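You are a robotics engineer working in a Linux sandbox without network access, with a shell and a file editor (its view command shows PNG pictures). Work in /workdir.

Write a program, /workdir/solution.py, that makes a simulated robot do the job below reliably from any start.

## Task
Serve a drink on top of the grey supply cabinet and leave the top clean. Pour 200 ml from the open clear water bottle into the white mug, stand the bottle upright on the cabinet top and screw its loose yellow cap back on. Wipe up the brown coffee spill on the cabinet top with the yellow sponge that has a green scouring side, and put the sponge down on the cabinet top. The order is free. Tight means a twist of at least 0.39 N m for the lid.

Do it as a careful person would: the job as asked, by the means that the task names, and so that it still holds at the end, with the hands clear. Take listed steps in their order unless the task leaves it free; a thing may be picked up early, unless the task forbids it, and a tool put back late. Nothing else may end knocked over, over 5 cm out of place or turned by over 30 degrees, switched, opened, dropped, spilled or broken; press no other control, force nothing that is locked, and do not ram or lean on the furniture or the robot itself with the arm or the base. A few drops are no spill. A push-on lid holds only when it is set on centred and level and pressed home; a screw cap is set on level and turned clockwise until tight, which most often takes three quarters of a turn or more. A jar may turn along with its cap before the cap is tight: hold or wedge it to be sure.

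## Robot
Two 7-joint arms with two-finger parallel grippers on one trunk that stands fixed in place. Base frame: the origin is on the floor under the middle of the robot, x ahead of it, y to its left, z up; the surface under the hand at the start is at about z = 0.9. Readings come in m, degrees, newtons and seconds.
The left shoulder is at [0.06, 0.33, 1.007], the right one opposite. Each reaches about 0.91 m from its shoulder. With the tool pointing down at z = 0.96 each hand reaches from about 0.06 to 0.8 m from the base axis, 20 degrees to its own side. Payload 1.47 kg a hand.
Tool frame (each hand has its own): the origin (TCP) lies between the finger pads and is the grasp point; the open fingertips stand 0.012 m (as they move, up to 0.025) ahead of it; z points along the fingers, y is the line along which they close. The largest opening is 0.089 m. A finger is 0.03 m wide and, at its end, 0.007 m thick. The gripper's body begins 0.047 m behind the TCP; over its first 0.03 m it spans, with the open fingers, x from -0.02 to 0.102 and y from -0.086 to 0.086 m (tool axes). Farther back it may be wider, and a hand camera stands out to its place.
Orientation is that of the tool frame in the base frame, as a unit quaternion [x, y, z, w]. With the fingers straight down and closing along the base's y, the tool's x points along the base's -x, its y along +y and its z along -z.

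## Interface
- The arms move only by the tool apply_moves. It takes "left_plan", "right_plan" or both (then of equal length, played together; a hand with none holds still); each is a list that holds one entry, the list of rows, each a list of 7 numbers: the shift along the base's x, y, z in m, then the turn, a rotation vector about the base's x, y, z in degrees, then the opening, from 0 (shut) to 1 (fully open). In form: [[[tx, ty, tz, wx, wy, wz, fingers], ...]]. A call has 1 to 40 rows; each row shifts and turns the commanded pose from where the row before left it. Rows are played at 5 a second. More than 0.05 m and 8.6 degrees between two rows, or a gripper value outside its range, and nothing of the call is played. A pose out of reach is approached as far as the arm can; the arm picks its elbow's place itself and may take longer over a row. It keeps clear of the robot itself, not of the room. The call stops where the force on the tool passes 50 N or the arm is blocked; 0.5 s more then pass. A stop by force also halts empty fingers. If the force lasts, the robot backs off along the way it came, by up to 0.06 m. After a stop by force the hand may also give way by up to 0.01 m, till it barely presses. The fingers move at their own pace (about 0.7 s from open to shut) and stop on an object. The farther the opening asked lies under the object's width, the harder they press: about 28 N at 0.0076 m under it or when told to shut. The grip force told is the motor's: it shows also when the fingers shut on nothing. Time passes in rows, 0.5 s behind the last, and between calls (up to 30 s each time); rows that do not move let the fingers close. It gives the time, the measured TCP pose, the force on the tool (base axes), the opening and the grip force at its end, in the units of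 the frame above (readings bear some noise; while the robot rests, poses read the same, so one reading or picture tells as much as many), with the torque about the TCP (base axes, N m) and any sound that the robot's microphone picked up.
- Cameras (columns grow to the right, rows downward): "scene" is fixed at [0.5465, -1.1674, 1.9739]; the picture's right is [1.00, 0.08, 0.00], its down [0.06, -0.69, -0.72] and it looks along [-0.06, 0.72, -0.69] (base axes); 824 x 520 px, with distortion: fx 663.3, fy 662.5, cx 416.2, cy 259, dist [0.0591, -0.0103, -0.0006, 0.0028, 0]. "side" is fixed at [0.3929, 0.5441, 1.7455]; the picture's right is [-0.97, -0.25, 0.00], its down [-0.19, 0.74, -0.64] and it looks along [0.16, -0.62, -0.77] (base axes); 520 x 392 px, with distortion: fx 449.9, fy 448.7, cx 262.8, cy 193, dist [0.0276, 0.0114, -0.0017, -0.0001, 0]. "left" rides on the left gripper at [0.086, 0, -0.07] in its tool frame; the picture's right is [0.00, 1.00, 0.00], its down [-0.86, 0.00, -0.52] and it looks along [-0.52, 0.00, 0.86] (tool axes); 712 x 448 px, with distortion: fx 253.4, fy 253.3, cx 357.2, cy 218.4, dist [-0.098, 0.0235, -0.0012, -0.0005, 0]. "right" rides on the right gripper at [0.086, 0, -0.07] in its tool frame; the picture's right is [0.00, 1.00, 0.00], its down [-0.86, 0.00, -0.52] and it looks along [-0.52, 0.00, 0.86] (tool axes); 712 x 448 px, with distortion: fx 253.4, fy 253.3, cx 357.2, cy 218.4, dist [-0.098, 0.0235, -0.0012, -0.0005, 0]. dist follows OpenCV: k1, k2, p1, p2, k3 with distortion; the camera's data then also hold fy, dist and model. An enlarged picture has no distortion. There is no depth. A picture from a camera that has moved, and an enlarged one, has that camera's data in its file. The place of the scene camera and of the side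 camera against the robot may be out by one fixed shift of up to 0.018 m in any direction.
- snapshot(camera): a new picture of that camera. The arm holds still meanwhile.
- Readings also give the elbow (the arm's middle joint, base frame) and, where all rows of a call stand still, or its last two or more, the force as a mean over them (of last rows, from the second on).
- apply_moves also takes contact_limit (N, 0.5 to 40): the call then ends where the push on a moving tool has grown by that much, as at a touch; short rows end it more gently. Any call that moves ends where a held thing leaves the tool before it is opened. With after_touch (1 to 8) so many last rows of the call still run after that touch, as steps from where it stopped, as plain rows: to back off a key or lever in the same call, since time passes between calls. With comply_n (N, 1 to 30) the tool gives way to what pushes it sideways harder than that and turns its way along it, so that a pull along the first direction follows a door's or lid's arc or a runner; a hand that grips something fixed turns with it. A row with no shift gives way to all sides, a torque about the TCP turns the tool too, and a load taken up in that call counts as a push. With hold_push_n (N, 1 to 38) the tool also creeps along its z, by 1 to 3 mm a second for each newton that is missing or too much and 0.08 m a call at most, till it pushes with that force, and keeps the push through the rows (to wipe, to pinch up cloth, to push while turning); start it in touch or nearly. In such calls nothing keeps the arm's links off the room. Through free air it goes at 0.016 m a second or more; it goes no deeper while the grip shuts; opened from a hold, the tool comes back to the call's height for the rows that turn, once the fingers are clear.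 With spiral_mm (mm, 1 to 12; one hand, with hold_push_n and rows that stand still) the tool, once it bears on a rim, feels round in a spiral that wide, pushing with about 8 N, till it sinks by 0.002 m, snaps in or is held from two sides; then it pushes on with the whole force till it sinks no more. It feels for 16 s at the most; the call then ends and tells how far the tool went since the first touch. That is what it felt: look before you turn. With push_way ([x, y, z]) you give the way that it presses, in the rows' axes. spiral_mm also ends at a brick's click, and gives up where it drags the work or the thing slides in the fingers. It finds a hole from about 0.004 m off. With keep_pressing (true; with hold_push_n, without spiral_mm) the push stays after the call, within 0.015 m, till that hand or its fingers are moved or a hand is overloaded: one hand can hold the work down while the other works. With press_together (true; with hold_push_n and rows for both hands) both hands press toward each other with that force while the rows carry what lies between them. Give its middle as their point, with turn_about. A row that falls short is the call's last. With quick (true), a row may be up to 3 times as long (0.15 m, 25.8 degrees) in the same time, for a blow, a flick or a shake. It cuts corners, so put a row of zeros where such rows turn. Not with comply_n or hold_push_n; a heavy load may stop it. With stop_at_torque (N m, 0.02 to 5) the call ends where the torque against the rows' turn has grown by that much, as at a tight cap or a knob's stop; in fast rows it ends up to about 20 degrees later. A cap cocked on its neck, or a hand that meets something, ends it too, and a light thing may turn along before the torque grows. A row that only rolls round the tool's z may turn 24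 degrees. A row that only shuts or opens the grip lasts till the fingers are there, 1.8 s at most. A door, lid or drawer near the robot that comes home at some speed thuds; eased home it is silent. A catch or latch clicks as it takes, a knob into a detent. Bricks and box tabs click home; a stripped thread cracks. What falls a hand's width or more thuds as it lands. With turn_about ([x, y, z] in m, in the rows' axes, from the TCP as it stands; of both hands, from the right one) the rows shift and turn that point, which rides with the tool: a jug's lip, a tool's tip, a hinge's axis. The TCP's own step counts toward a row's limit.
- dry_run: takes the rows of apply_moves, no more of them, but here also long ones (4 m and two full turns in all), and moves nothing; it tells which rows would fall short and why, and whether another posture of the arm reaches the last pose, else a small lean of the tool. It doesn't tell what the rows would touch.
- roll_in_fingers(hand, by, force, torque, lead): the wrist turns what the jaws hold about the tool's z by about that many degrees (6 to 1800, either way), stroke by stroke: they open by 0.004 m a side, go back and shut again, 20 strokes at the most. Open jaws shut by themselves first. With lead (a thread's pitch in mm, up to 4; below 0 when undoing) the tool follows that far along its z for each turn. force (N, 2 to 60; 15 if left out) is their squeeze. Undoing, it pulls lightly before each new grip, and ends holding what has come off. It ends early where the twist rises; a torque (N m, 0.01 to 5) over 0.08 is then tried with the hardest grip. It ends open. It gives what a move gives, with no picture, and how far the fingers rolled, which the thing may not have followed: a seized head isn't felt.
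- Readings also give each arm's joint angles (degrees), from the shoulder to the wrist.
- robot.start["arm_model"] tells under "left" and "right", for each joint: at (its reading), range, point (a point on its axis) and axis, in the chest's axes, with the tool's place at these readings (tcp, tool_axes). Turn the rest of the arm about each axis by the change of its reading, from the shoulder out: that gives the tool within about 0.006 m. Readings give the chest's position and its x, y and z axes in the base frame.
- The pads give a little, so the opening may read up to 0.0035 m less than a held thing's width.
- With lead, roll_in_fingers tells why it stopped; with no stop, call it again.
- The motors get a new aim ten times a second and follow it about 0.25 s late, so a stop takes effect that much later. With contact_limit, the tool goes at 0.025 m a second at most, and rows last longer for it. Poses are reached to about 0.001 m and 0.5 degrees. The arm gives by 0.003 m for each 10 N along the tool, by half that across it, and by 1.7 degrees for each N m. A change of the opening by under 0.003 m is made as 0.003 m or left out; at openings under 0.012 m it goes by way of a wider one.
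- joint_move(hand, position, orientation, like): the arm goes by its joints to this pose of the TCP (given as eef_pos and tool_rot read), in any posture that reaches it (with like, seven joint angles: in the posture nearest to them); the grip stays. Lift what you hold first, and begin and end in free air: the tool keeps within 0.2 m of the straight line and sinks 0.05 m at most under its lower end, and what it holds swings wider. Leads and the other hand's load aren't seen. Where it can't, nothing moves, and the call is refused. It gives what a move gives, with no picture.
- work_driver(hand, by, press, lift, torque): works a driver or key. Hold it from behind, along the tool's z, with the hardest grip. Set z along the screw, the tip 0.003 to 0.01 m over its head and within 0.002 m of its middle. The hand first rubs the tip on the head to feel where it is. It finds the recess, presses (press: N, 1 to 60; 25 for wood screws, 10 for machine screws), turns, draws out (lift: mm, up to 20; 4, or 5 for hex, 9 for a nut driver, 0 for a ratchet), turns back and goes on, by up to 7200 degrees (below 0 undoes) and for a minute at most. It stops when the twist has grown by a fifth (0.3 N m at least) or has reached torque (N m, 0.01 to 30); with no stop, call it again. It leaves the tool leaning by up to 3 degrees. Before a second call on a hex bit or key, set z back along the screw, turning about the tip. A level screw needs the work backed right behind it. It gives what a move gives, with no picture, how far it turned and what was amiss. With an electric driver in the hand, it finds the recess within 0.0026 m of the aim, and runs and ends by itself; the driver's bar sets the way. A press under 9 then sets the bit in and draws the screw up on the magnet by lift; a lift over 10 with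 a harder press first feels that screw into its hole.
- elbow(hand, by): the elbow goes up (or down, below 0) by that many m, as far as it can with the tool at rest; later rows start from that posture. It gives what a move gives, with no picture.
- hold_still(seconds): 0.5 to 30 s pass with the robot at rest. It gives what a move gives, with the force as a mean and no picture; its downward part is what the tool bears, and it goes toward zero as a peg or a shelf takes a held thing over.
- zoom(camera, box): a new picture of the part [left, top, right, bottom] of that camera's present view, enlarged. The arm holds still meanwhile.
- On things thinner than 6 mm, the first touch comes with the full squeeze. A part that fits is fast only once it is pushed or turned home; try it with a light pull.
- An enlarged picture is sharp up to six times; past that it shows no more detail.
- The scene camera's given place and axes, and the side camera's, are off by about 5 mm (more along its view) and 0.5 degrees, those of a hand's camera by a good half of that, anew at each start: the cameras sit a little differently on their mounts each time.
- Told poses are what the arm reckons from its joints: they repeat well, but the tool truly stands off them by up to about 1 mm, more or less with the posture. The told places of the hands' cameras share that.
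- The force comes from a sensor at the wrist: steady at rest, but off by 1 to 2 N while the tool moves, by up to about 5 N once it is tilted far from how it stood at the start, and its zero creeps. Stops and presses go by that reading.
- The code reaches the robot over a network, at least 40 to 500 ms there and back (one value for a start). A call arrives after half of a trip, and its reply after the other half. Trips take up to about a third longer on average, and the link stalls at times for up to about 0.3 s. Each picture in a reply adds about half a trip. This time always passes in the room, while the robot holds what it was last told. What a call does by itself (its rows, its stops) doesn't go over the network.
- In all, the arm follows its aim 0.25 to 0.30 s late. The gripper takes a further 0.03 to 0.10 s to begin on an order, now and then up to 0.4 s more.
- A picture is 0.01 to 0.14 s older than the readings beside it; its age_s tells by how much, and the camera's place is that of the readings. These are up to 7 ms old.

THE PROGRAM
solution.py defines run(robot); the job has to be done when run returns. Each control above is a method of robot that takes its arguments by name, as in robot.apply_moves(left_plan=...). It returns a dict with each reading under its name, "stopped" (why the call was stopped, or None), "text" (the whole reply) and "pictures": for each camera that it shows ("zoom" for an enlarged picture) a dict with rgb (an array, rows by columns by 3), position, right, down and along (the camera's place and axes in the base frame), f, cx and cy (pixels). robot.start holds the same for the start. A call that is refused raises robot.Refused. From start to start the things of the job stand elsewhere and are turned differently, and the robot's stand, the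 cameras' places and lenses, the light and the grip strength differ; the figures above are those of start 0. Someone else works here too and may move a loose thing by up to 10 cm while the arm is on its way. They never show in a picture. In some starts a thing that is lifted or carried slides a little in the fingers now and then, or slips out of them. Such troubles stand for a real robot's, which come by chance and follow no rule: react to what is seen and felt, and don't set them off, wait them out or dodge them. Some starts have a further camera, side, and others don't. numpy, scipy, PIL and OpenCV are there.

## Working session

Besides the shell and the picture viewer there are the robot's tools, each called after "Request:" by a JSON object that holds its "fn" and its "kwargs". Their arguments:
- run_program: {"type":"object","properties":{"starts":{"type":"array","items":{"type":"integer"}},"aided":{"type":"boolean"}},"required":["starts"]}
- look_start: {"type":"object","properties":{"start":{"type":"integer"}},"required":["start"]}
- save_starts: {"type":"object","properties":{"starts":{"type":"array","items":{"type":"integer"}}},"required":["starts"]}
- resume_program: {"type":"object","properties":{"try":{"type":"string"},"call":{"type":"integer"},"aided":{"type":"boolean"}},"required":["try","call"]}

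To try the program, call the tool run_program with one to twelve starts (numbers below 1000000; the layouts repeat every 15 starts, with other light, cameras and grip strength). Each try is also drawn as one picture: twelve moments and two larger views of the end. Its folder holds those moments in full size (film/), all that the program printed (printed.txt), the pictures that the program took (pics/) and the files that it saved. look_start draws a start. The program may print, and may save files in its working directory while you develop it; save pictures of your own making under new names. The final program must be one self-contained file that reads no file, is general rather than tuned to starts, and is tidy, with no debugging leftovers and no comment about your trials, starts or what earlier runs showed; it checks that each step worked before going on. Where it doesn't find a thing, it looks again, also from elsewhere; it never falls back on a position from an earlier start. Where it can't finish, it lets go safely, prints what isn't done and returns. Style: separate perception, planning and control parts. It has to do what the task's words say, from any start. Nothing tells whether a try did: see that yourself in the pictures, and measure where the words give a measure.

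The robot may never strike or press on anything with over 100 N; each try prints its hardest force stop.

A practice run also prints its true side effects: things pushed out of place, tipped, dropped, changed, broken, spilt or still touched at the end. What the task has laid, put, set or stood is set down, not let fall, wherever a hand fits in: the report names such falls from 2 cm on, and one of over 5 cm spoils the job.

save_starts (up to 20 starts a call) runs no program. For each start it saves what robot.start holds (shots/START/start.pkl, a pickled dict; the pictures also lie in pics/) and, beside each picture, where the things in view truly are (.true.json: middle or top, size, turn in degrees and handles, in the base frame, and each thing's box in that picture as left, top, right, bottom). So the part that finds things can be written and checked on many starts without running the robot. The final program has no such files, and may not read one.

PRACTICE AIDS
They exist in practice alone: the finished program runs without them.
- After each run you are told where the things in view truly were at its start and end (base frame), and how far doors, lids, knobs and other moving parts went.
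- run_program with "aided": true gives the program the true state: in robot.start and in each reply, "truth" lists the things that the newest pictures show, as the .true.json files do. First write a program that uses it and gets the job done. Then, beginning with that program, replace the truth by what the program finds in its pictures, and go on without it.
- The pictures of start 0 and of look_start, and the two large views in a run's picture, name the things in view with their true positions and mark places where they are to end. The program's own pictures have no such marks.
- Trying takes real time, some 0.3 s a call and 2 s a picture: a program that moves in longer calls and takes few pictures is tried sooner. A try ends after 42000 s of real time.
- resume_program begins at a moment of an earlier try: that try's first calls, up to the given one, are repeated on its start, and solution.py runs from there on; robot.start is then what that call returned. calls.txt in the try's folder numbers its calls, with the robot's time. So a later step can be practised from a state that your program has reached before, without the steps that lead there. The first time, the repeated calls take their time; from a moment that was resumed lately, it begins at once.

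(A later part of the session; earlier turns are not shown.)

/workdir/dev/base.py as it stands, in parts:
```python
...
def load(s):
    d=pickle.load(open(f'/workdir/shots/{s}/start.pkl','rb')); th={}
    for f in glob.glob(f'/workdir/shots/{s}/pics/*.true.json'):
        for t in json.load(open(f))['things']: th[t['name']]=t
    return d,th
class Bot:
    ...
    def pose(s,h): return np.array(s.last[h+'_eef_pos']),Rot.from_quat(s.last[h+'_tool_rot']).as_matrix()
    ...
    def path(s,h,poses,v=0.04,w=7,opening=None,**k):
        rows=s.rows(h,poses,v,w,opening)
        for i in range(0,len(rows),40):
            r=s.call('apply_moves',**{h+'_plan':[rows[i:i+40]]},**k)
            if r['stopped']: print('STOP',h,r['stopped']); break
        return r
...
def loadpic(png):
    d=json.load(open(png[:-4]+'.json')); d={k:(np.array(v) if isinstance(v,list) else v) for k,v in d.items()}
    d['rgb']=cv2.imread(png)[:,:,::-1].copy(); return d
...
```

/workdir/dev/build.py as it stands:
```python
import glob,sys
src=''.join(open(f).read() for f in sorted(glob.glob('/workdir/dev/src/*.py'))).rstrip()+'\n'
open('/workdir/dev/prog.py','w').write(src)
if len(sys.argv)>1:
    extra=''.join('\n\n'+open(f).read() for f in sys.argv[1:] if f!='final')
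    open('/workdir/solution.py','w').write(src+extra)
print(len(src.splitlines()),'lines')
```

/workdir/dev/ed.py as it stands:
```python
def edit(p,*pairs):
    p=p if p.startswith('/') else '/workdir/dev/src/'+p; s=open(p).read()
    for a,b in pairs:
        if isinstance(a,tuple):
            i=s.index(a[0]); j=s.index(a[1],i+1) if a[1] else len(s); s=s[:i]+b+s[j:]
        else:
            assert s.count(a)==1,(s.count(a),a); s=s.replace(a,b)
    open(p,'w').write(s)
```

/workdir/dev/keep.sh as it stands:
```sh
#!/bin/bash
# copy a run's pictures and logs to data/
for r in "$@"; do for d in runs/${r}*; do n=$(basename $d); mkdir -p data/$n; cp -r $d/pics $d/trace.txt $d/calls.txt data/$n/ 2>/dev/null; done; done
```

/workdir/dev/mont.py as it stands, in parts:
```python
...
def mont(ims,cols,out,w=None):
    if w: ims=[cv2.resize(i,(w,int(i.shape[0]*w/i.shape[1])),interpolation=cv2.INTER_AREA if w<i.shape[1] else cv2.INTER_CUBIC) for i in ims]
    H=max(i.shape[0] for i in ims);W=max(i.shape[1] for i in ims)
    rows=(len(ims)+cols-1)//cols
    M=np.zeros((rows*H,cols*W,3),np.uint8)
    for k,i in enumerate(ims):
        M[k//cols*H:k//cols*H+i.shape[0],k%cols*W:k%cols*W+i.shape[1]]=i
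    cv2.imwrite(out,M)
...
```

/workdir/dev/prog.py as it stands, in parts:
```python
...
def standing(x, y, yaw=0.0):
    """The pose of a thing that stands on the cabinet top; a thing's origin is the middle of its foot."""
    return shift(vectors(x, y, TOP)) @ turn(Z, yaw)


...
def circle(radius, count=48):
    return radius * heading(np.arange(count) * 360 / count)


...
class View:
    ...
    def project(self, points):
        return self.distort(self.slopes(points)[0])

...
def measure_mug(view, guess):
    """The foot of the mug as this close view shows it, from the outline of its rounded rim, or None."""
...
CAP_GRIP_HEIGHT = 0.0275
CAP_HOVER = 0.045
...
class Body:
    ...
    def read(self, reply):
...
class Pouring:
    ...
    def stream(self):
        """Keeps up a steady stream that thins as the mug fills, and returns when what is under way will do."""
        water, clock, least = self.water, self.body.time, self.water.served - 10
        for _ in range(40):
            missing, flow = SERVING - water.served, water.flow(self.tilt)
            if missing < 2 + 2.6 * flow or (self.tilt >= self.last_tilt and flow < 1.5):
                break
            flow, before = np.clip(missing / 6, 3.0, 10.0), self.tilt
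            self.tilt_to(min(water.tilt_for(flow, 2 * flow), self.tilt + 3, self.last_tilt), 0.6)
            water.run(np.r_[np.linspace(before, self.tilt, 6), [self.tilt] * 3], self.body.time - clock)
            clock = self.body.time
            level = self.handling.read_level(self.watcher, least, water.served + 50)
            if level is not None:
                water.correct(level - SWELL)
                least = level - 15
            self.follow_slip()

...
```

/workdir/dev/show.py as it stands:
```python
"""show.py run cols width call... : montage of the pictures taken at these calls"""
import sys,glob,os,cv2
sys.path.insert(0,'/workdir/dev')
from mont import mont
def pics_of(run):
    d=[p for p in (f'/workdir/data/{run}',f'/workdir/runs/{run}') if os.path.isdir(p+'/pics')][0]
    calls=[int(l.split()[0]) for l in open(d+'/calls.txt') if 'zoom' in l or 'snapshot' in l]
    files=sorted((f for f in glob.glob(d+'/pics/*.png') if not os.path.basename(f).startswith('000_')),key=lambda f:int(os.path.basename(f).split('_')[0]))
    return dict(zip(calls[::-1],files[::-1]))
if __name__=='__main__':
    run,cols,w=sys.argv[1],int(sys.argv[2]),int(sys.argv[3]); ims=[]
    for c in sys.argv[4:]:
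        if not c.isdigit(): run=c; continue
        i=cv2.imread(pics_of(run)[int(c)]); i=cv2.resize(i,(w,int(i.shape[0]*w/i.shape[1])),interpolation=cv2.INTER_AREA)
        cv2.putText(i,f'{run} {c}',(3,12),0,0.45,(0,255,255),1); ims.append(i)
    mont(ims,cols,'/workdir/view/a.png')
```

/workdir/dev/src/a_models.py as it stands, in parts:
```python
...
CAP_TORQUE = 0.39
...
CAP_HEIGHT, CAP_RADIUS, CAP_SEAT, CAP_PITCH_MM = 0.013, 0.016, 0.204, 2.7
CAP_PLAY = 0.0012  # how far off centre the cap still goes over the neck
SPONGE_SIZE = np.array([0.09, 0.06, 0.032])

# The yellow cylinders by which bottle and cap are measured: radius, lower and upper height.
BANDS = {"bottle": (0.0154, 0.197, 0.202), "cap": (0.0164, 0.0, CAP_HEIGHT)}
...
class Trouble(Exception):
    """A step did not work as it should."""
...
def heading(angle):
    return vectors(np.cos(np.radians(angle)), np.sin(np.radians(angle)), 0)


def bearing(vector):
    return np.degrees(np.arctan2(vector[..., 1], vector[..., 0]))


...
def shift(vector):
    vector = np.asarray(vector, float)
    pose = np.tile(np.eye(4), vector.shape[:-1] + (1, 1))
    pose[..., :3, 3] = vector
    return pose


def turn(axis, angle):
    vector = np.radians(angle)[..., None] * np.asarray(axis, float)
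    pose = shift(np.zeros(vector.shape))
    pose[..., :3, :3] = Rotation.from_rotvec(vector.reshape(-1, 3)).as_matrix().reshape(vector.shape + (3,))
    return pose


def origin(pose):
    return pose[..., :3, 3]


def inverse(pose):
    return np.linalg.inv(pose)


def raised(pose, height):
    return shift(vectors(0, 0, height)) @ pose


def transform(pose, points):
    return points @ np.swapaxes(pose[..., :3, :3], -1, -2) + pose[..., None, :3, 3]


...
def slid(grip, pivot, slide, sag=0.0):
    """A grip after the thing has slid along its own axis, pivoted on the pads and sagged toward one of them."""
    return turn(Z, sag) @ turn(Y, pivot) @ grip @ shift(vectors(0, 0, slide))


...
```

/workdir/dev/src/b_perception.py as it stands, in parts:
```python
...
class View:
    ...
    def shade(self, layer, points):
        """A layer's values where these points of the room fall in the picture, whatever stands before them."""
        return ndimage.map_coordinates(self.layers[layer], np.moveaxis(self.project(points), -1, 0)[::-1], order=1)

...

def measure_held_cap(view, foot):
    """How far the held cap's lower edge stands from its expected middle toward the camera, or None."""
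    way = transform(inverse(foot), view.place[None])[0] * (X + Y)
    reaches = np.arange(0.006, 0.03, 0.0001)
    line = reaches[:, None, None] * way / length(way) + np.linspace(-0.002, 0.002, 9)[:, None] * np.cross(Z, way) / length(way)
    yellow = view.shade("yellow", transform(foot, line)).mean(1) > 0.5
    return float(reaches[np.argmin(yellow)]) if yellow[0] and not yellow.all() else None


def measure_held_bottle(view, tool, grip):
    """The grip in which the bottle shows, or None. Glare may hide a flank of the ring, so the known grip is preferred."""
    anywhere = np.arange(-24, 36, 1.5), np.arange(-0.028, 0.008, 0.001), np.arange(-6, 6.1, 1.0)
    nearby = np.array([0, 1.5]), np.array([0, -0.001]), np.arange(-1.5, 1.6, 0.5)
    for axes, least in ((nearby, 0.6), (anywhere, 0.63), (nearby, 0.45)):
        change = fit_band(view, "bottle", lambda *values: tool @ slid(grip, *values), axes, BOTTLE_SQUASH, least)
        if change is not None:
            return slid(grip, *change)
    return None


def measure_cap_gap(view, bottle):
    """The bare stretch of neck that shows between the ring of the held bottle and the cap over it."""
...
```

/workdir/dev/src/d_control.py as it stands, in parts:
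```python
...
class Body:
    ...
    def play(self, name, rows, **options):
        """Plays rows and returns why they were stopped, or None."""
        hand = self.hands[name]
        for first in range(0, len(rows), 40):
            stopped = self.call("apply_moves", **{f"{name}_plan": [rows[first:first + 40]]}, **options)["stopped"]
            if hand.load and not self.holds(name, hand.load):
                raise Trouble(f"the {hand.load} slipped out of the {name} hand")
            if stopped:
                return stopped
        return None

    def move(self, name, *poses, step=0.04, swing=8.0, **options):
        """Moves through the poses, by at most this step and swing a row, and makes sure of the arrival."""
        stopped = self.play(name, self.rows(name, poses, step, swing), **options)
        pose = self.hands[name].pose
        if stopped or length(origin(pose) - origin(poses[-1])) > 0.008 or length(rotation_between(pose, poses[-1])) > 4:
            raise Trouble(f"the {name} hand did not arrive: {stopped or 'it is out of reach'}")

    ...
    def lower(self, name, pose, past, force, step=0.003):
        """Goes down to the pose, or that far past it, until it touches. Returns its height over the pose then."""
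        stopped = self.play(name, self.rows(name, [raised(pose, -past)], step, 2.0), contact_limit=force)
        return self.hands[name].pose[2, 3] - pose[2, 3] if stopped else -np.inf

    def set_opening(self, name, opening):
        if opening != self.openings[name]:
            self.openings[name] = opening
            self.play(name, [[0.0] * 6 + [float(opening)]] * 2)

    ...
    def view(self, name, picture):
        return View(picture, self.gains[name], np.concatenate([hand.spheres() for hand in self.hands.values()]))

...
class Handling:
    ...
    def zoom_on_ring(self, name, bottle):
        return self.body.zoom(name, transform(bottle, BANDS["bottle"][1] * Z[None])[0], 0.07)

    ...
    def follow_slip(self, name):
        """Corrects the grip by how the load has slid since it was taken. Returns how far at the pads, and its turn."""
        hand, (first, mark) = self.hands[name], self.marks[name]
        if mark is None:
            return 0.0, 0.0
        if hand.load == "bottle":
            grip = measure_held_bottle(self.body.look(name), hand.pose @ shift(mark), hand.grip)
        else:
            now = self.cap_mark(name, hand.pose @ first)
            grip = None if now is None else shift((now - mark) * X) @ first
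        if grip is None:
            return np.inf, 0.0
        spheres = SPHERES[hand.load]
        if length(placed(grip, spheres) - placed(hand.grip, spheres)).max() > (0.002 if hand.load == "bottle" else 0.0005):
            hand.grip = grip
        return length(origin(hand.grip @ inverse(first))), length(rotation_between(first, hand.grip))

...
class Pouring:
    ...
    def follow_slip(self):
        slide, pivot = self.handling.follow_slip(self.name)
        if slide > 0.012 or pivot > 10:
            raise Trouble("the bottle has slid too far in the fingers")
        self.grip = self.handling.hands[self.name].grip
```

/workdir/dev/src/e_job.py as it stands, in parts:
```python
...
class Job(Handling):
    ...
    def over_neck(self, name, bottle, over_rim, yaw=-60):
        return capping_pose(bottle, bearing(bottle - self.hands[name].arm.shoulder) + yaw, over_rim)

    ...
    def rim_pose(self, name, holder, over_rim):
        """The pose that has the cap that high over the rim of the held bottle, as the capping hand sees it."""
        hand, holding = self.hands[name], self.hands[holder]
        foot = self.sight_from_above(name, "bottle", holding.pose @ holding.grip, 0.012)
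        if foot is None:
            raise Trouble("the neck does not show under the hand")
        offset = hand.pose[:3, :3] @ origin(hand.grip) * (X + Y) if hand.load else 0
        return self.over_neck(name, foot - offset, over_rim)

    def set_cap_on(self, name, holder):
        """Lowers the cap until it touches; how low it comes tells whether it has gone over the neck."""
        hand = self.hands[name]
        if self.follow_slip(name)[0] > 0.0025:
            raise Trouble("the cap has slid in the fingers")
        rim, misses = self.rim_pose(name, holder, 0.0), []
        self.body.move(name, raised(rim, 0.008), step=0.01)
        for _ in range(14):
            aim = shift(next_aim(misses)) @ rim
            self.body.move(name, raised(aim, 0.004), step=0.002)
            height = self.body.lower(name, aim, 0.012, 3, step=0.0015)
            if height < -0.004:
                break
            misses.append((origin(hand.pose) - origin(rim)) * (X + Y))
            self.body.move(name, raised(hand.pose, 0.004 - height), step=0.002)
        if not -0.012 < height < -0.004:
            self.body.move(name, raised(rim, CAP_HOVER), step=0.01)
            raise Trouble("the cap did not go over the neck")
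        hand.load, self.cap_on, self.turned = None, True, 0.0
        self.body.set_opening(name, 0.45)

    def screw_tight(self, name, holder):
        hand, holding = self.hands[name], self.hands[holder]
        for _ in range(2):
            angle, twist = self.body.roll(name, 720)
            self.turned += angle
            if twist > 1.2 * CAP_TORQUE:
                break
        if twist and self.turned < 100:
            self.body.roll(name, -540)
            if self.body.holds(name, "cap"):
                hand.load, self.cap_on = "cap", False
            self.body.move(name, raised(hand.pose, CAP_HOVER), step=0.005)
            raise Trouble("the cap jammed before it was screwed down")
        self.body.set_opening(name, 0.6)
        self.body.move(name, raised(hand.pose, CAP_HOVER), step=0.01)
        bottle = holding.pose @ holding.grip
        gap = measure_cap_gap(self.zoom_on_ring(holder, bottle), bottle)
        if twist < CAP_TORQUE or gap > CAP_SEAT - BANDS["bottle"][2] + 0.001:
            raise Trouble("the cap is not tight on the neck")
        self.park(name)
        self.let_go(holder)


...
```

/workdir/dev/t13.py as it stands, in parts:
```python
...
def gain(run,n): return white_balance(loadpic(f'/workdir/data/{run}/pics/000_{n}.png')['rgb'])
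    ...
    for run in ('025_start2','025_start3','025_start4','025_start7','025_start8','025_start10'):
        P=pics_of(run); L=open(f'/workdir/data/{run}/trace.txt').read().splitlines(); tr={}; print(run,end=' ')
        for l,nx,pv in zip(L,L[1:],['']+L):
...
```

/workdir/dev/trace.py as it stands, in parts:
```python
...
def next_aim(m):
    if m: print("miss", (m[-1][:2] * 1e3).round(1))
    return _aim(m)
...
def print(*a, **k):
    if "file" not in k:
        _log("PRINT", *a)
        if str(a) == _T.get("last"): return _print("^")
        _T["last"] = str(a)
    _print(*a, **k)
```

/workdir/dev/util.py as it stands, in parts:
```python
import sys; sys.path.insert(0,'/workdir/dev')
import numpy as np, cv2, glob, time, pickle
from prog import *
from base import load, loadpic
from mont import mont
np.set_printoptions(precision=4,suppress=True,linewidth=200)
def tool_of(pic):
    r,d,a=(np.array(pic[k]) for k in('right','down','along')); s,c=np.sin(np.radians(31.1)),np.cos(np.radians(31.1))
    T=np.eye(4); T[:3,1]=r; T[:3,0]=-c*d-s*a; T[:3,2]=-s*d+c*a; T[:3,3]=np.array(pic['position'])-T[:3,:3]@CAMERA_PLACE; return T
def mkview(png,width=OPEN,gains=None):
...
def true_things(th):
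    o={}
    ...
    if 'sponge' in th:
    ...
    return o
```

View /workdir/view/a.png

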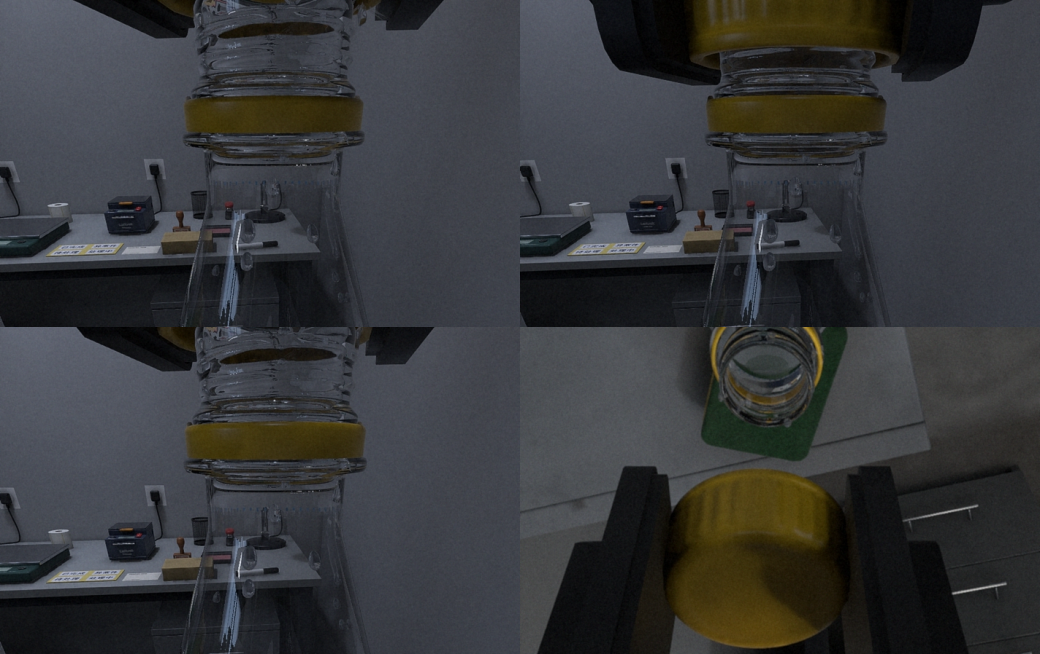

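```bash
cd /workdir/dev; python - <<'E'
from ed import edit
edit('a_models.py',('CAP_PLAY = 0.0012  # how far off centre the cap still goes over the neck\n','''CAP_PLAY = 0.0012  # how far off centre the cap still goes over the neck
CAP_GAP_SET, CAP_GAP_HOME = 0.006, 0.003  # the most bare neck under a cap that is set on, and under one screwed home
'''))
edit('b_perception.py',(('def measure_held_cap','def measure_held_bottle'),'''def measure_held_cap(view, foot):
    """How high the held cap's lower edge shows over this foot, or None."""
    ways = heading(bearing(transform(inverse(foot), view.place[None])[0]) + np.arange(-8, 9, 2))
    heights = np.arange(0.007, -0.008, -0.0001)
    yellow = view.shade("yellow", transform(foot, CAP_RADIUS * ways + heights[:, None, None] * Z)).mean(1) > 0.5
    return float(heights[np.argmin(yellow)]) if yellow[0] and not yellow.all() else None


'''))
edit('d_control.py',('shift((now - mark) * X) @ first','slid(first, 0.0, now - mark)'))
edit('e_job.py',
('''        offset = hand.pose[:3, :3] @ origin(hand.grip) * (X + Y) if hand.load else 0
        return self.over_neck(name, foot - offset, over_rim)
''','''        offset = hand.pose[:3, :3] @ (origin(hand.grip) - CAP_GRIP_HEIGHT * Z) if hand.load else 0
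        return self.over_neck(name, foot - offset, over_rim)

    def cap_gap(self, holder):
        bottle = self.hands[holder].pose @ self.hands[holder].grip
        return measure_cap_gap(self.zoom_on_ring(holder, bottle), bottle)
'''),
(('    def set_cap_on','    def screw_tight'),'''    def set_cap_on(self, name, holder):
        """Lowers the cap at one aim after another. It is let go once it is felt or seen to be below the rim."""
        hand = self.hands[name]
        if self.follow_slip(name)[0] > 0.0025:
            raise Trouble("the cap has slid in the fingers")
        rim, misses, highest = self.rim_pose(name, holder, 0.0), [], -np.inf
        self.body.move(name, raised(rim, 0.008), step=0.01)
        for _ in range(14):
            aim = shift(next_aim(misses)) @ rim
            self.body.move(name, raised(aim, 0.004), step=0.002)
            height = self.body.lower(name, aim, 0.012, 3, step=0.0015)
            if not np.isfinite(height):
                break
            highest = max(highest, height)
            if height < highest - 0.0045 or (height < -0.003 and self.cap_gap(holder) < CAP_GAP_SET):
                hand.load, self.cap_on, self.turned = None, True, 0.0
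                return self.body.set_opening(name, 0.45)
            misses.append((origin(hand.pose) - origin(rim)) * (X + Y))
            self.body.move(name, raised(hand.pose, 0.004 - height), step=0.002)
        self.body.move(name, raised(rim, CAP_HOVER), step=0.01)
        raise Trouble("the cap did not go over the neck")

'''),
('''        hand, holding = self.hands[name], self.hands[holder]
        for _ in range(2):''','''        hand = self.hands[name]
        for _ in range(2):'''),
('''        bottle = holding.pose @ holding.grip
        gap = measure_cap_gap(self.zoom_on_ring(holder, bottle), bottle)
        if twist < CAP_TORQUE or gap > CAP_SEAT - BANDS["bottle"][2] + 0.001:
''','''        gap = self.cap_gap(holder)
        self.cap_on = gap < CAP_GAP_SET
        if twist < CAP_TORQUE or gap > CAP_GAP_HOME:
'''))
E
python build.py trace.py; cat > t25.py <<'E'
from t13 import *
import os
# held cap: slide along z against the height of the touches
for d in sorted(sum((glob.glob(f'/workdir/data/{p}*') for p in sys.argv[1:]),[])):
    run=os.path.basename(d); P=pics_of(run); g=gain(run,'left'); out=[]; on=False
    def m(c):
        T=tool_of(loadpic(P[c])); return measure_held_cap(mkview(P[c],gains=g),T@shift(.0275*Z)@turn(X,180))
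    for l in open(d+'/trace.txt'):
        n=int(l[1:].split()[0]) if l[0]=='[' else 0
        if '> refine left cap' in l: a=m(min(k for k in P if k>n+1))
        if '> set_cap_on' in l: b=m(n+1); on=True; out.append('(%s %s)'%(None if a is None else round(a*1e3,1),None if b is None or a is None else round((b-a)*1e3,1)))
        if on and '< lower' in l: out.append('%.1f'%(float(l.split()[-1])*1e3+(b-a)*1e3))
        if 'screw_tight' in l or '! set_cap' in l: on=False
    print(run[9:],*out,end=' | ')
E
python t25.py 030 031 032; echo; grep -E "tilt |< read_level" ../data/032_start73/trace.txt | tail -14 | cut -c1-90
```

```text
1802 lines
21 (0.6 -0.1) -5.5 | 22 (3.9 0.1) -0.2 0.0 -6.5 | 24 (3.9 0.0) -6.7 | 25 (-0.1 0.0) -6.1 | 26 (2.6 0.0) -0.8 -7.2 | 28 (-2.0 2.6) -0.4 -6.7 | 32 (2.7 0.2) -6.1 | 33 (1.7 0.0) -6.1 | 34 (-3.9 -0.1) -6.9 | 45 (-1.5 2.1) 0.3 0.4 0.2 0.2 -6.0 | 25 (1.4 -0.1) 0.6 -5.9 | 50 (1.7 0.1) -5.8 | 52 (-0.4 3.9) (-0.3 0.0) -6.2 | 53 (2.4 0.0) -5.6 | 57 (2.3 0.1) -5.7 | 59 (-1.4 0.1) -6.1 | 60 | 61 (-2.2 0.0) 0.0 -0.2 -6.5 | 62 (0.6 0.1) -0.2 -0.1 -6.7 | 60 (-2.4 0.0) -0.2 0.0 -0.1 -6.5 | 63 (-6.4 1.6) 0.2 0.1 0.2 0.1 -6.2 | 64 (-0.2 3.5) -0.6 | 66 (-0.9 2.1) 0.0 -6.3 | 69 (-3.2 0.2) 0.9 0.9 -5.5 | 70 (2.0 -0.1) -5.9 | 
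[96 173s] tilt 86.7->88.1 served 90.3 total 345 flow 7.3
[98 176s] < read_level 131.5893
[99 176s] tilt 88.1->89.5 served 124.1 total 349 flow 7.7
[101 180s] < read_level 162.9520
[102 180s] tilt 89.5->90.2 served 155.5 total 347 flow 7.1
[104 183s] < read_level 182.8003
[105 183s] tilt 90.2->90.2 served 175.3 total 344 flow 5.7
[107 186s] < read_level 196.8076
[108 186s] tilt 90.2->90.3 served 189.3 total 344 flow 3.3
[110 189s] < read_level 205.8618
[111 189s] tilt 90.3->81.3 served 198.4 total 344 flow 2.6
[115 201s] < read_level 209.8984
[115 201s] tilt 81.3->0.0 served 209.9 total 356 flow 0.0
[149 263s] < read_level 207.8791Traceback (most recent call last):
  File "/workdir/dev/t25.py", line 12, in <module>
    if on and '< lower' in l: out.append('%.1f'%(float(l.split()[-1])*1e3+(b-a)*1e3))
                                                                           ~^~
TypeError: unsupported operand type(s) for -: 'NoneType' and 'NoneType'
```

```bash
cd /workdir/dev; python - <<'E'
from t13 import *
run='032_start71'; P=pics_of(run); g=gain(run,'left'); t=open(f'/workdir/data/{run}/trace.txt').read()
for c in [min(k for k in P if k>int(n)+1) for n in re.findall(r'\[(\d+) \S+ > refine left cap',t)]+[int(n)+1 for n in re.findall(r'\[(\d+) \S+ > set_cap_on',t)]:
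    v=mkview(P[c],gains=g); foot=tool_of(loadpic(P[c]))@shift(.0275*Z)@turn(X,180)
    h=np.arange(.024,-.012,-.001); y=v.shade('yellow',transform(foot,CAP_RADIUS*heading(np.arange(-8,9,2))+h[:,None,None]*Z)).mean(1)
    print(c,''.join(str(int(a*9)) for a in y))
from ed import edit
edit('b_perception.py',('''    heights = np.arange(0.007, -0.008, -0.0001)
    yellow = view.shade("yellow", transform(foot, CAP_RADIUS * ways + heights[:, None, None] * Z)).mean(1) > 0.5
''','''    heights = np.arange(0.022, -0.014, -0.0001)
    line = view.shade("yellow", transform(foot, CAP_RADIUS * ways + heights[:, None, None] * Z)).mean(1)
    yellow = ndimage.grey_closing(line, 21) > 0.5
'''))
E
python build.py trace.py;  python t25.py 030 031 032 | sed -E 's/\) [^(|]*/) /g'
```

```text
275 899999999999999810000000000000000000
350 999999999999999950000000000000000000
293 999999999960000000000000002005610000
368 999999999999999950000000000014510000
1803 lines
21 (0.6 -0.1) | Traceback (most recent call last):
  File "/workdir/dev/t25.py", line 12, in <module>
    if on and '< lower' in l: out.append('%.1f'%(float(l.split()[-1])*1e3+(b-a)*1e3))
                                                                           ~^~
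TypeError: unsupported operand type(s) for -: 'float' and 'NoneType'
```

```bash
cd /workdir/dev; python - <<'E'
from ed import edit
edit('b_perception.py',(('    heights = np.arange(0.022, -0.014, -0.0001)','def measure_held_bottle'),'''    heights = np.arange(-0.016, 0.024, 0.0001)
    line = view.shade("yellow", transform(foot, CAP_RADIUS * ways + heights[:, None, None] * Z)).mean(1)
    yellow = ndimage.binary_opening(line > 0.5, iterations=25)
    return float(heights[np.argmax(yellow)]) if yellow.any() else None


'''))
E
python build.py trace.py;  python t25.py 030 031 032 | sed -E 's/\) [^(|]*/) /g'
```

```text
1803 lines
21 (0.7 -0.1) | 22 (4.0 0.1) | 24 (4.0 0.0) | 25 (-0.0 0.0) | 26 (2.7 0.0) | 28 (-1.9 2.6) | 32 (2.8 0.2) | 33 (1.8 0.0) | 34 (-3.8 -0.1) | 45 (-1.4 2.1) | 25 (1.5 -0.1) | 50 (1.8 0.1) | 52 (-0.3 3.9) (-0.2 0.0) | 53 (2.5 0.0) | 57 (2.4 0.1) | 59 (-1.3 0.1) | 60 | 61 (-2.1 0.0) | 62 (0.7 0.1) | 60 (-2.3 0.0) | 63 (-6.3 1.6) | 64 (-0.1 3.5) | 66 (-0.8 2.1) | 69 (-3.1 0.2) | 70 (2.1 -0.1) | 71 (8.7 5.1) (7.9 0.1) | 73 (-0.8 0.1) | 75 (-0.9 0.1) | 77 (2.2 0.2) | 
```

```bash
cd /workdir/dev; python - <<'E'
from ed import edit
edit('b_perception.py',('ndimage.binary_opening(line > 0.5, iterations=25)','ndimage.binary_opening(ndimage.grey_closing(line, 21) > 0.5, iterations=35)'))
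import glob,re,numpy as np
R=[]
for d in sorted(glob.glob('/workdir/data/029*')+glob.glob('/workdir/data/03[012]*')):
    t=open(d+'/trace.txt').read(); L=re.findall(r'\[\d+ (\d+)s\] tilt ([\d.]+)->([\d.]+) served ([\d.]+) total \d+ flow ([\d.]+)',t); L=np.array(L,float)
    if L[-1,3]<150: continue
    R.append([L[-2,3],L[-2,4],L[-1,3]-L[-2,3],L[-1,3],L[-2,3]-L[-3,3],(L[-2,0]-L[-6,0])/4])
R=np.array(R); np.set_printoptions(precision=1,suppress=True,linewidth=200); print(R[np.argsort(R[:,1])].T); print(R.mean(0),R.std(0))
E
python build.py trace.py;  python t25.py 030 031 032 | sed -E 's/\) [^(|]*/) /g; s/\([-0-9.]+ /(/g'
```

```text
[[199.4 198.4 195.3 203.4 192.3 196.3 195.3 195.3 193.3 193.3 196.3 195.3 197.4 194.3 193.3 194.3 189.3 195.3 193.3 192.3 194.3 199.4 204.4 191.3 188.3 194.3 188.3 191.3 189.3 192.3 183.3 186.3]
 [  2.4   2.6   2.7   2.9   2.9   3.    3.    3.    3.    3.    3.1   3.2   3.3   3.3   3.3   3.3   3.4   3.4   3.4   3.4   3.5   3.6   3.7   4.    4.2   4.5   4.6   5.3   5.4   5.7   5.9   5.9]
 [  7.5  11.5   8.5   8.5   8.5   7.5   2.5   5.5   5.5   9.5   2.5  -0.5   2.4   3.5   7.5   3.5   6.5   2.5   2.5   6.5   4.5   0.4   2.5  11.5   7.5  10.6  11.5   5.5  15.6   4.5  14.5  13.5]
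 [206.9 209.9 203.8 211.9 200.8 203.8 197.8 200.8 198.8 202.8 198.8 194.8 199.8 197.8 200.8 197.8 195.8 197.8 195.8 198.8 198.8 199.8 206.9 202.8 195.8 204.9 199.8 196.8 204.9 196.8 197.8 199.8]
 [  9.1   9.1   3.   11.1  11.    8.    7.    5.    7.    8.   14.   10.    8.1   9.    8.    6.    6.   10.    7.   11.    8.   13.1  14.1  17.   10.   20.   16.   24.   24.9  22.   25.9  21.9]
 [  3.2   3.2   2.5   2.5   2.5   2.    2.    2.    1.8   2.    2.2   2.    1.5   1.5   1.5   1.2   1.2   1.5   1.5   1.5   1.2   4.    1.5   2.5   1.2   2.2   2.2   2.8   2.8   1.5   3.2   2.2]]
[193.9   3.7   6.7 200.6  12.    2.1] [4.4 1.  4.  4.1 6.2 0.7]
1803 lines
21 (-0.1) | 22 (0.1) | 24 (0.0) | 25 (0.0) | 26 (0.0) | 28 (2.6) | 32 (0.2) | 33 (0.0) | 34 (-0.1) | 45 (2.1) | 25 (-0.1) | 50 (0.1) | 52 (3.9) (0.0) | 53 (0.0) | 57 (0.1) | 59 (0.1) | 60 | 61 (0.0) | 62 (0.1) | 60 (0.0) | 63 (1.6) | 64 (3.5) | 66 (2.1) | 69 (0.2) | 70 (-0.1) | 71 (5.1) (0.1) | 73 (0.1) | 75 (0.1) | 77 (0.2) | 
```

```bash
cd /workdir/dev; python - <<'E'
from ed import edit
edit('d_control.py',
('water, clock, least = self.water, self.body.time, self.water.served - 10','water, clock, period, least = self.water, self.body.time, 2.0, self.water.served - 10'),
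('missing < 2 + 2.6 * flow','missing < 1.5 + 1.25 * period * flow'),
('''            water.run(np.r_[np.linspace(before, self.tilt, 6), [self.tilt] * 3], self.body.time - clock)
            clock = self.body.time
''','''            clock, period = self.body.time, self.body.time - clock
            water.run(np.r_[np.linspace(before, self.tilt, 6), [self.tilt] * 3], period)
'''))
E
python build.py trace.py; cp prog.py ../keep/v8_prog.py
```

```text
1803 lines
```

Request:
{"fn": "run_program", "kwargs": {"starts": [64,80,81,82,83,84,86,87,88,89], "aided": true}}

```text
start 64: the program ran to its end; ended at 431 s after 287 calls; force stops 0; side effects: none; picture: runs/034_start64/film.png
truly, at the start (base frame, m): water bottle middle [0.556, -0.09, 1.006], turned -102.0 degrees; mug middle [0.737, -0.064, 0.947], turned 7.0 degrees; supply cabinet top top [0.573, -0.18, 0.9], turned -90.0 degrees; sponge middle [0.449, 0.124, 0.916]; spray bottle trigger middle [0.67, 0.147, 1.125], turned to -0.0 degrees (shut 0.0, open 20.0); spray bottle middle [0.67, 0.11, 1.035], turned -90.0 degrees; lid middle [0.48, -0.12, 0.906], turned 90.0 degrees
truly, at the end (base frame, m): water bottle middle [0.393, -0.014, 1.006], turned -112.0 degrees; mug middle [0.737, -0.064, 0.947], turned 7.0 degrees; supply cabinet top top [0.573, -0.18, 0.9], turned -90.0 degrees; sponge middle [0.432, 0.106, 0.916]; lid middle [0.393, -0.014, 1.11], turned 43.0 degrees; spray bottle trigger middle [0.67, 0.147, 1.125], turned to -0.0 degrees (shut 0.0, open 20.0)
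truly, parts that move: spray bottle trigger turns from 0 (shut) to 20 (open) degrees: -0 at the start, -0 to -0 on the way, -0 at the end
pour: level 198 weighed 187 total 315->312 50s grip 12.6
checked 198
miss [ 0.2 -0.1]
miss [-0.9  0.5]
roll (273.0, 0.5655)
gap 1.8
The job is done.

start 80: the program ran to its end; ended at 346 s after 255 calls; force stops 0; side effects: none; picture: runs/034_start80/film.png
truly, at the start (base frame, m): water bottle middle [0.555, -0.19, 1.006], turned 52.0 degrees; mug middle [0.53, -0.012, 0.947], turned 90.0 degrees; supply cabinet top top [0.523, -0.23, 0.9], turned -90.0 degrees; sponge middle [0.381, 0.065, 0.916]; spray bottle trigger middle [0.62, 0.097, 1.125], turned to -0.0 degrees (shut 0.0, open 20.0); lid middle [0.43, -0.17, 0.906], turned 90.0 degrees; spray bottle middle [0.62, 0.06, 1.035], turned -90.0 degrees
truly, at the end (base frame, m): water bottle middle [0.35, -0.047, 1.006], turned 74.0 degrees; mug middle [0.53, -0.012, 0.947], turned 90.0 degrees; supply cabinet top top [0.523, -0.23, 0.9], turned -90.0 degrees; sponge middle [0.382, 0.057, 0.916]; lid middle [0.35, -0.047, 1.11], turned 62.0 degrees; spray bottle trigger middle [0.62, 0.097, 1.125], turned to -0.0 degrees (shut 0.0, open 20.0); dust cloth middle [0.519, -0.399, 0.903], its own corners [[0.675, -0.557, 0.903], [0.677, -0.255, 0.903], [0.373, -0.247, 0.904], [0.371, -0.549, 0.904]], 100% lying open
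truly, parts that move: spray bottle trigger turns from 0 (shut) to 20 (open) degrees: -0 at the start, -0 to -0 on the way, -0 at the end
pour: level 205 weighed 162 total 255->314 46s grip 14.3
checked 207
miss [ 0.1 -0.3]
miss [-0.3  1.8]
miss [-1.9 -0.3]
miss [1.5 0.2]
miss [-0.2 -2.1]
miss [ 2.2 -2.4]
roll (235.0, 0.5655)
gap 1.6
The job is done.

start 81: the program ran to its end; ended at 375 s after 288 calls; force stops 0; side effects: none; picture: runs/034_start81/film.png
truly, at the start (base frame, m): water bottle middle [0.513, -0.129, 1.006], turned 38.0 degrees; mug middle [0.682, -0.044, 0.947], turned -95.0 degrees; supply cabinet top top [0.523, -0.18, 0.9], turned -90.0 degrees; sponge middle [0.4, 0.11, 0.916]; lid middle [0.43, -0.12, 0.906], turned 90.0 degrees; spray bottle trigger middle [0.62, 0.147, 1.125], turned to -0.0 degrees (shut 0.0, open 20.0); dust cloth middle [0.519, -0.349, 0.903], its own corners [[0.675, -0.507, 0.903], [0.677, -0.205, 0.903], [0.373, -0.197, 0.904], [0.371, -0.499, 0.904]], 100% lying open; spray bottle middle [0.62, 0.11, 1.035], turned -90.0 degrees
truly, at the end (base frame, m): water bottle middle [0.35, -0.003, 1.006], turned 45.0 degrees; mug middle [0.682, -0.044, 0.947], turned -95.0 degrees; supply cabinet top top [0.523, -0.18, 0.9], turned -90.0 degrees; sponge middle [0.384, 0.106, 0.916]; lid middle [0.35, -0.003, 1.11], turned 60.0 degrees; spray bottle trigger middle [0.62, 0.147, 1.125], turned to -0.0 degrees (shut 0.0, open 20.0); dust cloth middle [0.519, -0.349, 0.903], its own corners [[0.675, -0.507, 0.903], [0.677, -0.205, 0.903], [0.373, -0.197, 0.904], [0.371, -0.499, 0.904]], 100% lying open
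truly, parts that move: spray bottle trigger turns from 0 (shut) to 20 (open) degrees: -0 at the start, -0 to -0 on the way, -0 at the end
pour: level 208 weighed 222 total 412->399 53s grip 16.5
checked 210
gap 4.8
roll (219.0, 0.5655)
gap 1.9
The job is done.

start 82: the program ran to its end; ended at 349 s after 217 calls; force stops 0; side effects: none; picture: runs/034_start82/film.png
truly, at the start (base frame, m): water bottle middle [0.677, -0.079, 1.006], turned -11.0 degrees; mug middle [0.56, -0.03, 0.947], turned -57.0 degrees; supply cabinet top top [0.523, -0.18, 0.9], turned -90.0 degrees; sponge middle [0.406, 0.1, 0.916]; spray bottle trigger middle [0.62, 0.147, 1.125], turned to -0.0 degrees (shut 0.0, open 20.0); spray bottle middle [0.62, 0.11, 1.035], turned -90.0 degrees; lid middle [0.43, -0.12, 0.906], turned 90.0 degrees
truly, at the end (base frame, m): water bottle middle [0.414, 0.002, 1.006], turned 7.0 degrees; mug middle [0.56, -0.03, 0.947], turned -57.0 degrees; supply cabinet top top [0.523, -0.18, 0.9], turned -90.0 degrees; sponge middle [0.382, 0.106, 0.916]; lid middle [0.414, 0.002, 1.11], turned 69.0 degrees; spray bottle trigger middle [0.62, 0.147, 1.125], turned to -0.0 degrees (shut 0.0, open 20.0); dust cloth middle [0.519, -0.349, 0.903], its own corners [[0.675, -0.507, 0.903], [0.677, -0.205, 0.903], [0.373, -0.197, 0.904], [0.371, -0.499, 0.904]], 100% lying open
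truly, parts that move: spray bottle trigger turns from 0 (shut) to 20 (open) degrees: -0 at the start, -0 to -0 on the way, -0 at the end
pour: level 200 weighed 222 total 344->325 54s grip 13.1
checked 198
gap 4.4
roll (219.0, 0.5655)
gap 1.7
The job is done.

start 83: the program ran to its end; ended at 394 s after 303 calls; force stops 0; side effects: none; picture: runs/034_start83/film.png
truly, at the start (base frame, m): water bottle middle [0.333, -0.136, 1.006], turned -175.0 degrees; mug middle [0.68, -0.098, 0.947], turned -85.0 degrees; supply cabinet top top [0.523, -0.23, 0.9], turned -90.0 degrees; sponge middle [0.394, 0.064, 0.916]; spray bottle trigger middle [0.62, 0.097, 1.125], turned to -0.0 degrees (shut 0.0, open 20.0); spray bottle middle [0.62, 0.06, 1.035], turned -90.0 degrees; lid middle [0.43, -0.17, 0.906], turned 90.0 degrees
truly, at the end (base frame, m): water bottle middle [0.349, -0.047, 1.006], turned -171.0 degrees; mug middle [0.68, -0.098, 0.947], turned -85.0 degrees; supply cabinet top top [0.523, -0.23, 0.9], turned -90.0 degrees; sponge middle [0.381, 0.059, 0.916]; lid middle [0.349, -0.047, 1.11], turned 67.0 degrees; spray bottle trigger middle [0.62, 0.097, 1.125], turned to -0.0 degrees (shut 0.0, open 20.0); dust cloth middle [0.519, -0.399, 0.903], its own corners [[0.675, -0.557, 0.903], [0.677, -0.255, 0.903], [0.373, -0.247, 0.904], [0.371, -0.549, 0.904]], 100% lying open
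truly, parts that move: spray bottle trigger turns from 0 (shut) to 20 (open) degrees: -0 at the start, -0 to -0 on the way, -0 at the end
pour: level 205 weighed 158 total 293->270 50s grip 15.7
checked 203
miss [-0.3 -0.4]
roll (220.0, 0.5655)
gap 1.7
The job is done.

start 84: the program ran to its end; ended at 446 s after 269 calls; force stops 0; side effects: none; picture: runs/034_start84/film.png
truly, at the start (base frame, m): water bottle middle [0.634, -0.135, 1.006], turned -112.0 degrees; mug middle [0.58, 0.038, 0.947], turned 90.0 degrees; supply cabinet top top [0.573, -0.18, 0.9], turned -90.0 degrees; sponge middle [0.45, 0.11, 0.916]; spray bottle trigger middle [0.67, 0.147, 1.125], turned to -0.0 degrees (shut 0.0, open 20.0); spray bottle middle [0.67, 0.11, 1.035], turned -90.0 degrees; lid middle [0.48, -0.12, 0.906], turned 90.0 degrees
truly, at the end (base frame, m): water bottle middle [0.405, -0.03, 1.006], turned -56.0 degrees; mug middle [0.58, 0.038, 0.947], turned 90.0 degrees; supply cabinet top top [0.573, -0.18, 0.9], turned -90.0 degrees; sponge middle [0.418, 0.109, 0.916]; lid middle [0.405, -0.03, 1.11], turned 51.0 degrees; spray bottle trigger middle [0.67, 0.147, 1.125], turned to -0.0 degrees (shut 0.0, open 20.0)
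truly, parts that move: spray bottle trigger turns from 0 (shut) to 20 (open) degrees: -0 at the start, -0 to -0 on the way, -0 at the end
pour: level 0 weighed -9 total 318->318 13s grip 16.2
Trouble in pouring 200 ml: the mug is not where it was.
pour: level 191 weighed 189 total 326->325 40s grip 14.7
Trouble in pouring 200 ml: the mug is not where it was.
checked 199
gap 4.5
roll (226.0, 0.5655)
gap 1.7
The job is done.

start 86: the program ran to its end; ended at 816 s after 583 calls; force stops 0; side effects: none; picture: runs/034_start86/film.png
truly, at the start (base frame, m): water bottle middle [0.503, -0.09, 1.006], turned 70.0 degrees; mug middle [0.6, 0.035, 0.947], turned 161.0 degrees; supply cabinet top top [0.523, -0.13, 0.9], turned -90.0 degrees; sponge middle [0.4, 0.16, 0.916]; spray bottle trigger middle [0.62, 0.197, 1.125], turned to -0.0 degrees (shut 0.0, open 20.0); spray bottle middle [0.62, 0.16, 1.035], turned -90.0 degrees; lid middle [0.43, -0.07, 0.906], turned 90.0 degrees
truly, at the end (base frame, m): water bottle middle [0.446, 0.073, 1.006], turned 70.0 degrees; mug middle [0.6, 0.035, 0.947], turned 161.0 degrees; supply cabinet top top [0.523, -0.13, 0.9], turned -90.0 degrees; sponge middle [0.378, 0.159, 0.916]; lid middle [0.446, 0.073, 1.11], turned 36.0 degrees; spray bottle trigger middle [0.62, 0.197, 1.125], turned to -0.0 degrees (shut 0.0, open 20.0); dust cloth middle [0.519, -0.299, 0.903], its own corners [[0.674, -0.458, 0.903], [0.677, -0.155, 0.903], [0.373, -0.147, 0.904], [0.371, -0.449, 0.904]], 100% lying open
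truly, parts that move: spray bottle trigger turns from 0 (shut) to 20 (open) degrees: -0 at the start, -0 to -0 on the way, -0 at the end
Trouble in pouring 200 ml: the bottle has slid too far in the fingers.
^
pour: level 205 weighed 212 total 368->313 59s grip 15.3
checked 201
miss [ 0.1 -0.5]
roll (272.0, 0.5655)
gap 6.7
Trouble in screwing the cap on: the cap is not tight on the neck.
Trouble in screwing the cap on: could not find the cap.
^
^
^
^
^
^
Not done: screwing the cap on.

start 87: the program ran to its end; ended at 441 s after 256 calls; force stops 0; side effects: none; picture: runs/034_start87/film.png
truly, at the start (base frame, m): water bottle middle [0.345, -0.142, 1.006], turned -7.0 degrees; mug middle [0.53, 0.038, 0.947], turned 90.0 degrees; supply cabinet top top [0.523, -0.18, 0.9], turned -90.0 degrees; sponge middle [0.393, 0.111, 0.916]; spray bottle trigger middle [0.62, 0.147, 1.125], turned to -0.0 degrees (shut 0.0, open 20.0); spray bottle middle [0.62, 0.11, 1.035], turned -90.0 degrees; lid middle [0.43, -0.12, 0.906], turned 90.0 degrees
truly, at the end (base frame, m): water bottle middle [0.343, 0.001, 1.006], turned 11.0 degrees; mug middle [0.53, 0.038, 0.947], turned 90.0 degrees; supply cabinet top top [0.523, -0.18, 0.9], turned -90.0 degrees; sponge middle [0.398, 0.108, 0.916]; lid middle [0.343, 0.001, 1.11], turned 63.0 degrees; spray bottle trigger middle [0.62, 0.147, 1.125], turned to -0.0 degrees (shut 0.0, open 20.0); dust cloth middle [0.519, -0.349, 0.903], its own corners [[0.675, -0.507, 0.903], [0.677, -0.205, 0.903], [0.373, -0.197, 0.904], [0.371, -0.499, 0.904]], 100% lying open
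truly, parts that move: spray bottle trigger turns from 0 (shut) to 20 (open) degrees: -0 at the start, -0 to -0 on the way, -0 at the end
pour: level 200 weighed 199 total 402->411 55s grip 15.9
checked 199
gap 4.8
roll (219.0, 0.5655)
gap 1.8
The job is done.

start 88: the program ran to its end; ended at 453 s after 264 calls; force stops 0; side effects: none; picture: runs/034_start88/film.png
truly, at the start (base frame, m): water bottle middle [0.556, -0.106, 1.006], turned -115.0 degrees; mug middle [0.53, 0.038, 0.947], turned 90.0 degrees; supply cabinet top top [0.523, -0.18, 0.9], turned -90.0 degrees; sponge middle [0.412, 0.122, 0.916]; spray bottle trigger middle [0.62, 0.147, 1.125], turned to -0.0 degrees (shut 0.0, open 20.0); lid middle [0.43, -0.12, 0.906], turned 90.0 degrees; spray bottle middle [0.62, 0.11, 1.035], turned -90.0 degrees
truly, at the end (base frame, m): water bottle middle [0.346, 0.0, 1.006], turned -105.0 degrees; mug middle [0.53, 0.038, 0.947], turned 90.0 degrees; supply cabinet top top [0.523, -0.18, 0.9], turned -90.0 degrees; sponge middle [0.384, 0.106, 0.916]; lid middle [0.346, 0.0, 1.11], turned 48.0 degrees; spray bottle trigger middle [0.62, 0.147, 1.125], turned to -0.0 degrees (shut 0.0, open 20.0); dust cloth middle [0.519, -0.349, 0.903], its own corners [[0.674, -0.508, 0.903], [0.677, -0.205, 0.903], [0.373, -0.197, 0.904], [0.371, -0.499, 0.904]], 100% lying open
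truly, parts that move: spray bottle trigger turns from 0 (shut) to 20 (open) degrees: -0 at the start, -0 to -0 on the way, -0 at the end
pour: level 196 weighed 157 total 363->305 60s grip 16.4
checked 194
gap 4.3
roll (226.0, 0.5655)
gap 1.7
The job is done.

start 89: the program ran to its end; ended at 973 s after 605 calls; force stops 0; side effects: none; picture: runs/034_start89/film.png
truly, at the start (base frame, m): water bottle middle [0.355, -0.086, 1.006], turned 91.0 degrees; mug middle [0.53, 0.038, 0.947], turned 90.0 degrees; supply cabinet top top [0.523, -0.18, 0.9], turned -90.0 degrees; sponge middle [0.4, 0.11, 0.916]; spray bottle trigger middle [0.62, 0.147, 1.125], turned to -0.0 degrees (shut 0.0, open 20.0); lid middle [0.43, -0.12, 0.906], turned 90.0 degrees; spray bottle middle [0.62, 0.11, 1.035], turned -90.0 degrees; dust cloth middle [0.519, -0.349, 0.903], its own corners [[0.674, -0.508, 0.903], [0.677, -0.205, 0.903], [0.373, -0.197, 0.904], [0.371, -0.499, 0.904]], 100% lying open
truly, at the end (base frame, m): water bottle middle [0.333, -0.016, 1.006], turned 55.0 degrees; mug middle [0.53, 0.038, 0.947], turned 90.0 degrees; supply cabinet top top [0.523, -0.18, 0.9], turned -90.0 degrees; sponge middle [0.389, 0.108, 0.916]; lid middle [0.333, -0.016, 1.11], turned 2.0 degrees; spray bottle trigger middle [0.62, 0.147, 1.125], turned to -0.0 degrees (shut 0.0, open 20.0); dust cloth middle [0.519, -0.349, 0.903], its own corners [[0.674, -0.508, 0.903], [0.677, -0.205, 0.903], [0.373, -0.197, 0.904], [0.371, -0.499, 0.904]], 100% lying open
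truly, parts that move: spray bottle trigger turns from 0 (shut) to 20 (open) degrees: -0 at the start, -0 to -0 on the way, -0 at the end
pour: level 202 weighed 159 total 348->355 51s grip 14.8
checked 202
miss [ 0.  -0.6]
roll (220.0, 0.5655)
gap 4.4
Trouble in screwing the cap on: the cap is not tight on the neck.
roll (1.0, 0.5655)
gap 4.1
Trouble in screwing the cap on: the cap is not tight on the neck.
roll (1.0, 0.5655)
gap 3.1
Trouble in screwing the cap on: the cap is not tight on the neck.
roll (1.0, 0.5655)
gap 3.2
Trouble in screwing the cap on: the cap is not tight on the neck.
roll (1.0, 0.5655)
gap 3.5
Trouble in screwing the cap on: the cap is not tight on the neck.
roll (1.0, 0.5655)
gap 3.3
Trouble in screwing the cap on: the cap is not tight on the neck.
roll (12.0, 0.5655)
gap 4.0
Trouble in screwing the cap on: the cap is not tight on the neck.
roll (1.0, 0.5655)
gap 3.3
Trouble in screwing the cap on: the cap is not tight on the neck.
Not done: screwing the cap on.
```

```bash
cd /workdir; dev/keep.sh 034; cd dev; cat > t26.py <<'E'
from t13 import *
ims=[]
for run,k in (('034_start86',1),('034_start89',1)):
    P=pics_of(run); g=gain(run,'right'); t=open(f'/workdir/data/{run}/trace.txt').read()
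    for c in re.findall(r'\[(\d+) \S+ PRINT gap',t)[:k]:
        p=P[int(c)]; v=mkview(p,gains=g); T=tool_of(loadpic(p)); b=standing(*origin(T)[:2],bearing(T[:3,0]+T[:3,2]))
        i=cv2.imread(p); y=cv2.cvtColor((v.layers['yellow']*200).astype('uint8'),cv2.COLOR_GRAY2BGR)
        for q in v.project(transform(b,(.0154*heading(np.array([145,180,215]))+np.arange(.188,.217,.001)[:,None,None]*Z).reshape(-1,3))): cv2.circle(y,tuple(int(a) for a in q),2,(0,0,255),-1)
        ims+=[i,y]
run='034_start84'; P=pics_of(run); g=gain(run,'left'); t=open(f'/workdir/data/{run}/trace.txt').read()
tm=true_things(load(84%15)[1])['mug']
for c in re.findall(r'\[(\d+) \S+ ! read_level',t):
    p=P[int(c)]; v=mkview(p,gains=g); f=measure_mug(v,tm); print(c,None if f is None else f-origin(tm),v.place); ims.append(cv2.imread(p))
print(re.findall(r'mug:\[(.*?)\]',t),origin(tm))
mont([cv2.resize(i,(520,327),interpolation=cv2.INTER_AREA) for i in ims],2,'/workdir/view/a.png')
E
python t26.py
```

```text
87 None [0.5338 0.1982 1.1881]
168 None [0.535  0.1939 1.1882]
['0.58 0.02 0.9 ', '0.58 0.02 0.9 ', '0.5793 0.0246 0.9   ', '0.58 0.02 0.9 ', '0.58   0.0201 0.9   ', '0.58 0.02 0.9 ', '0.58   0.0248 0.9   '] [0.58  0.019 0.9  ]
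```

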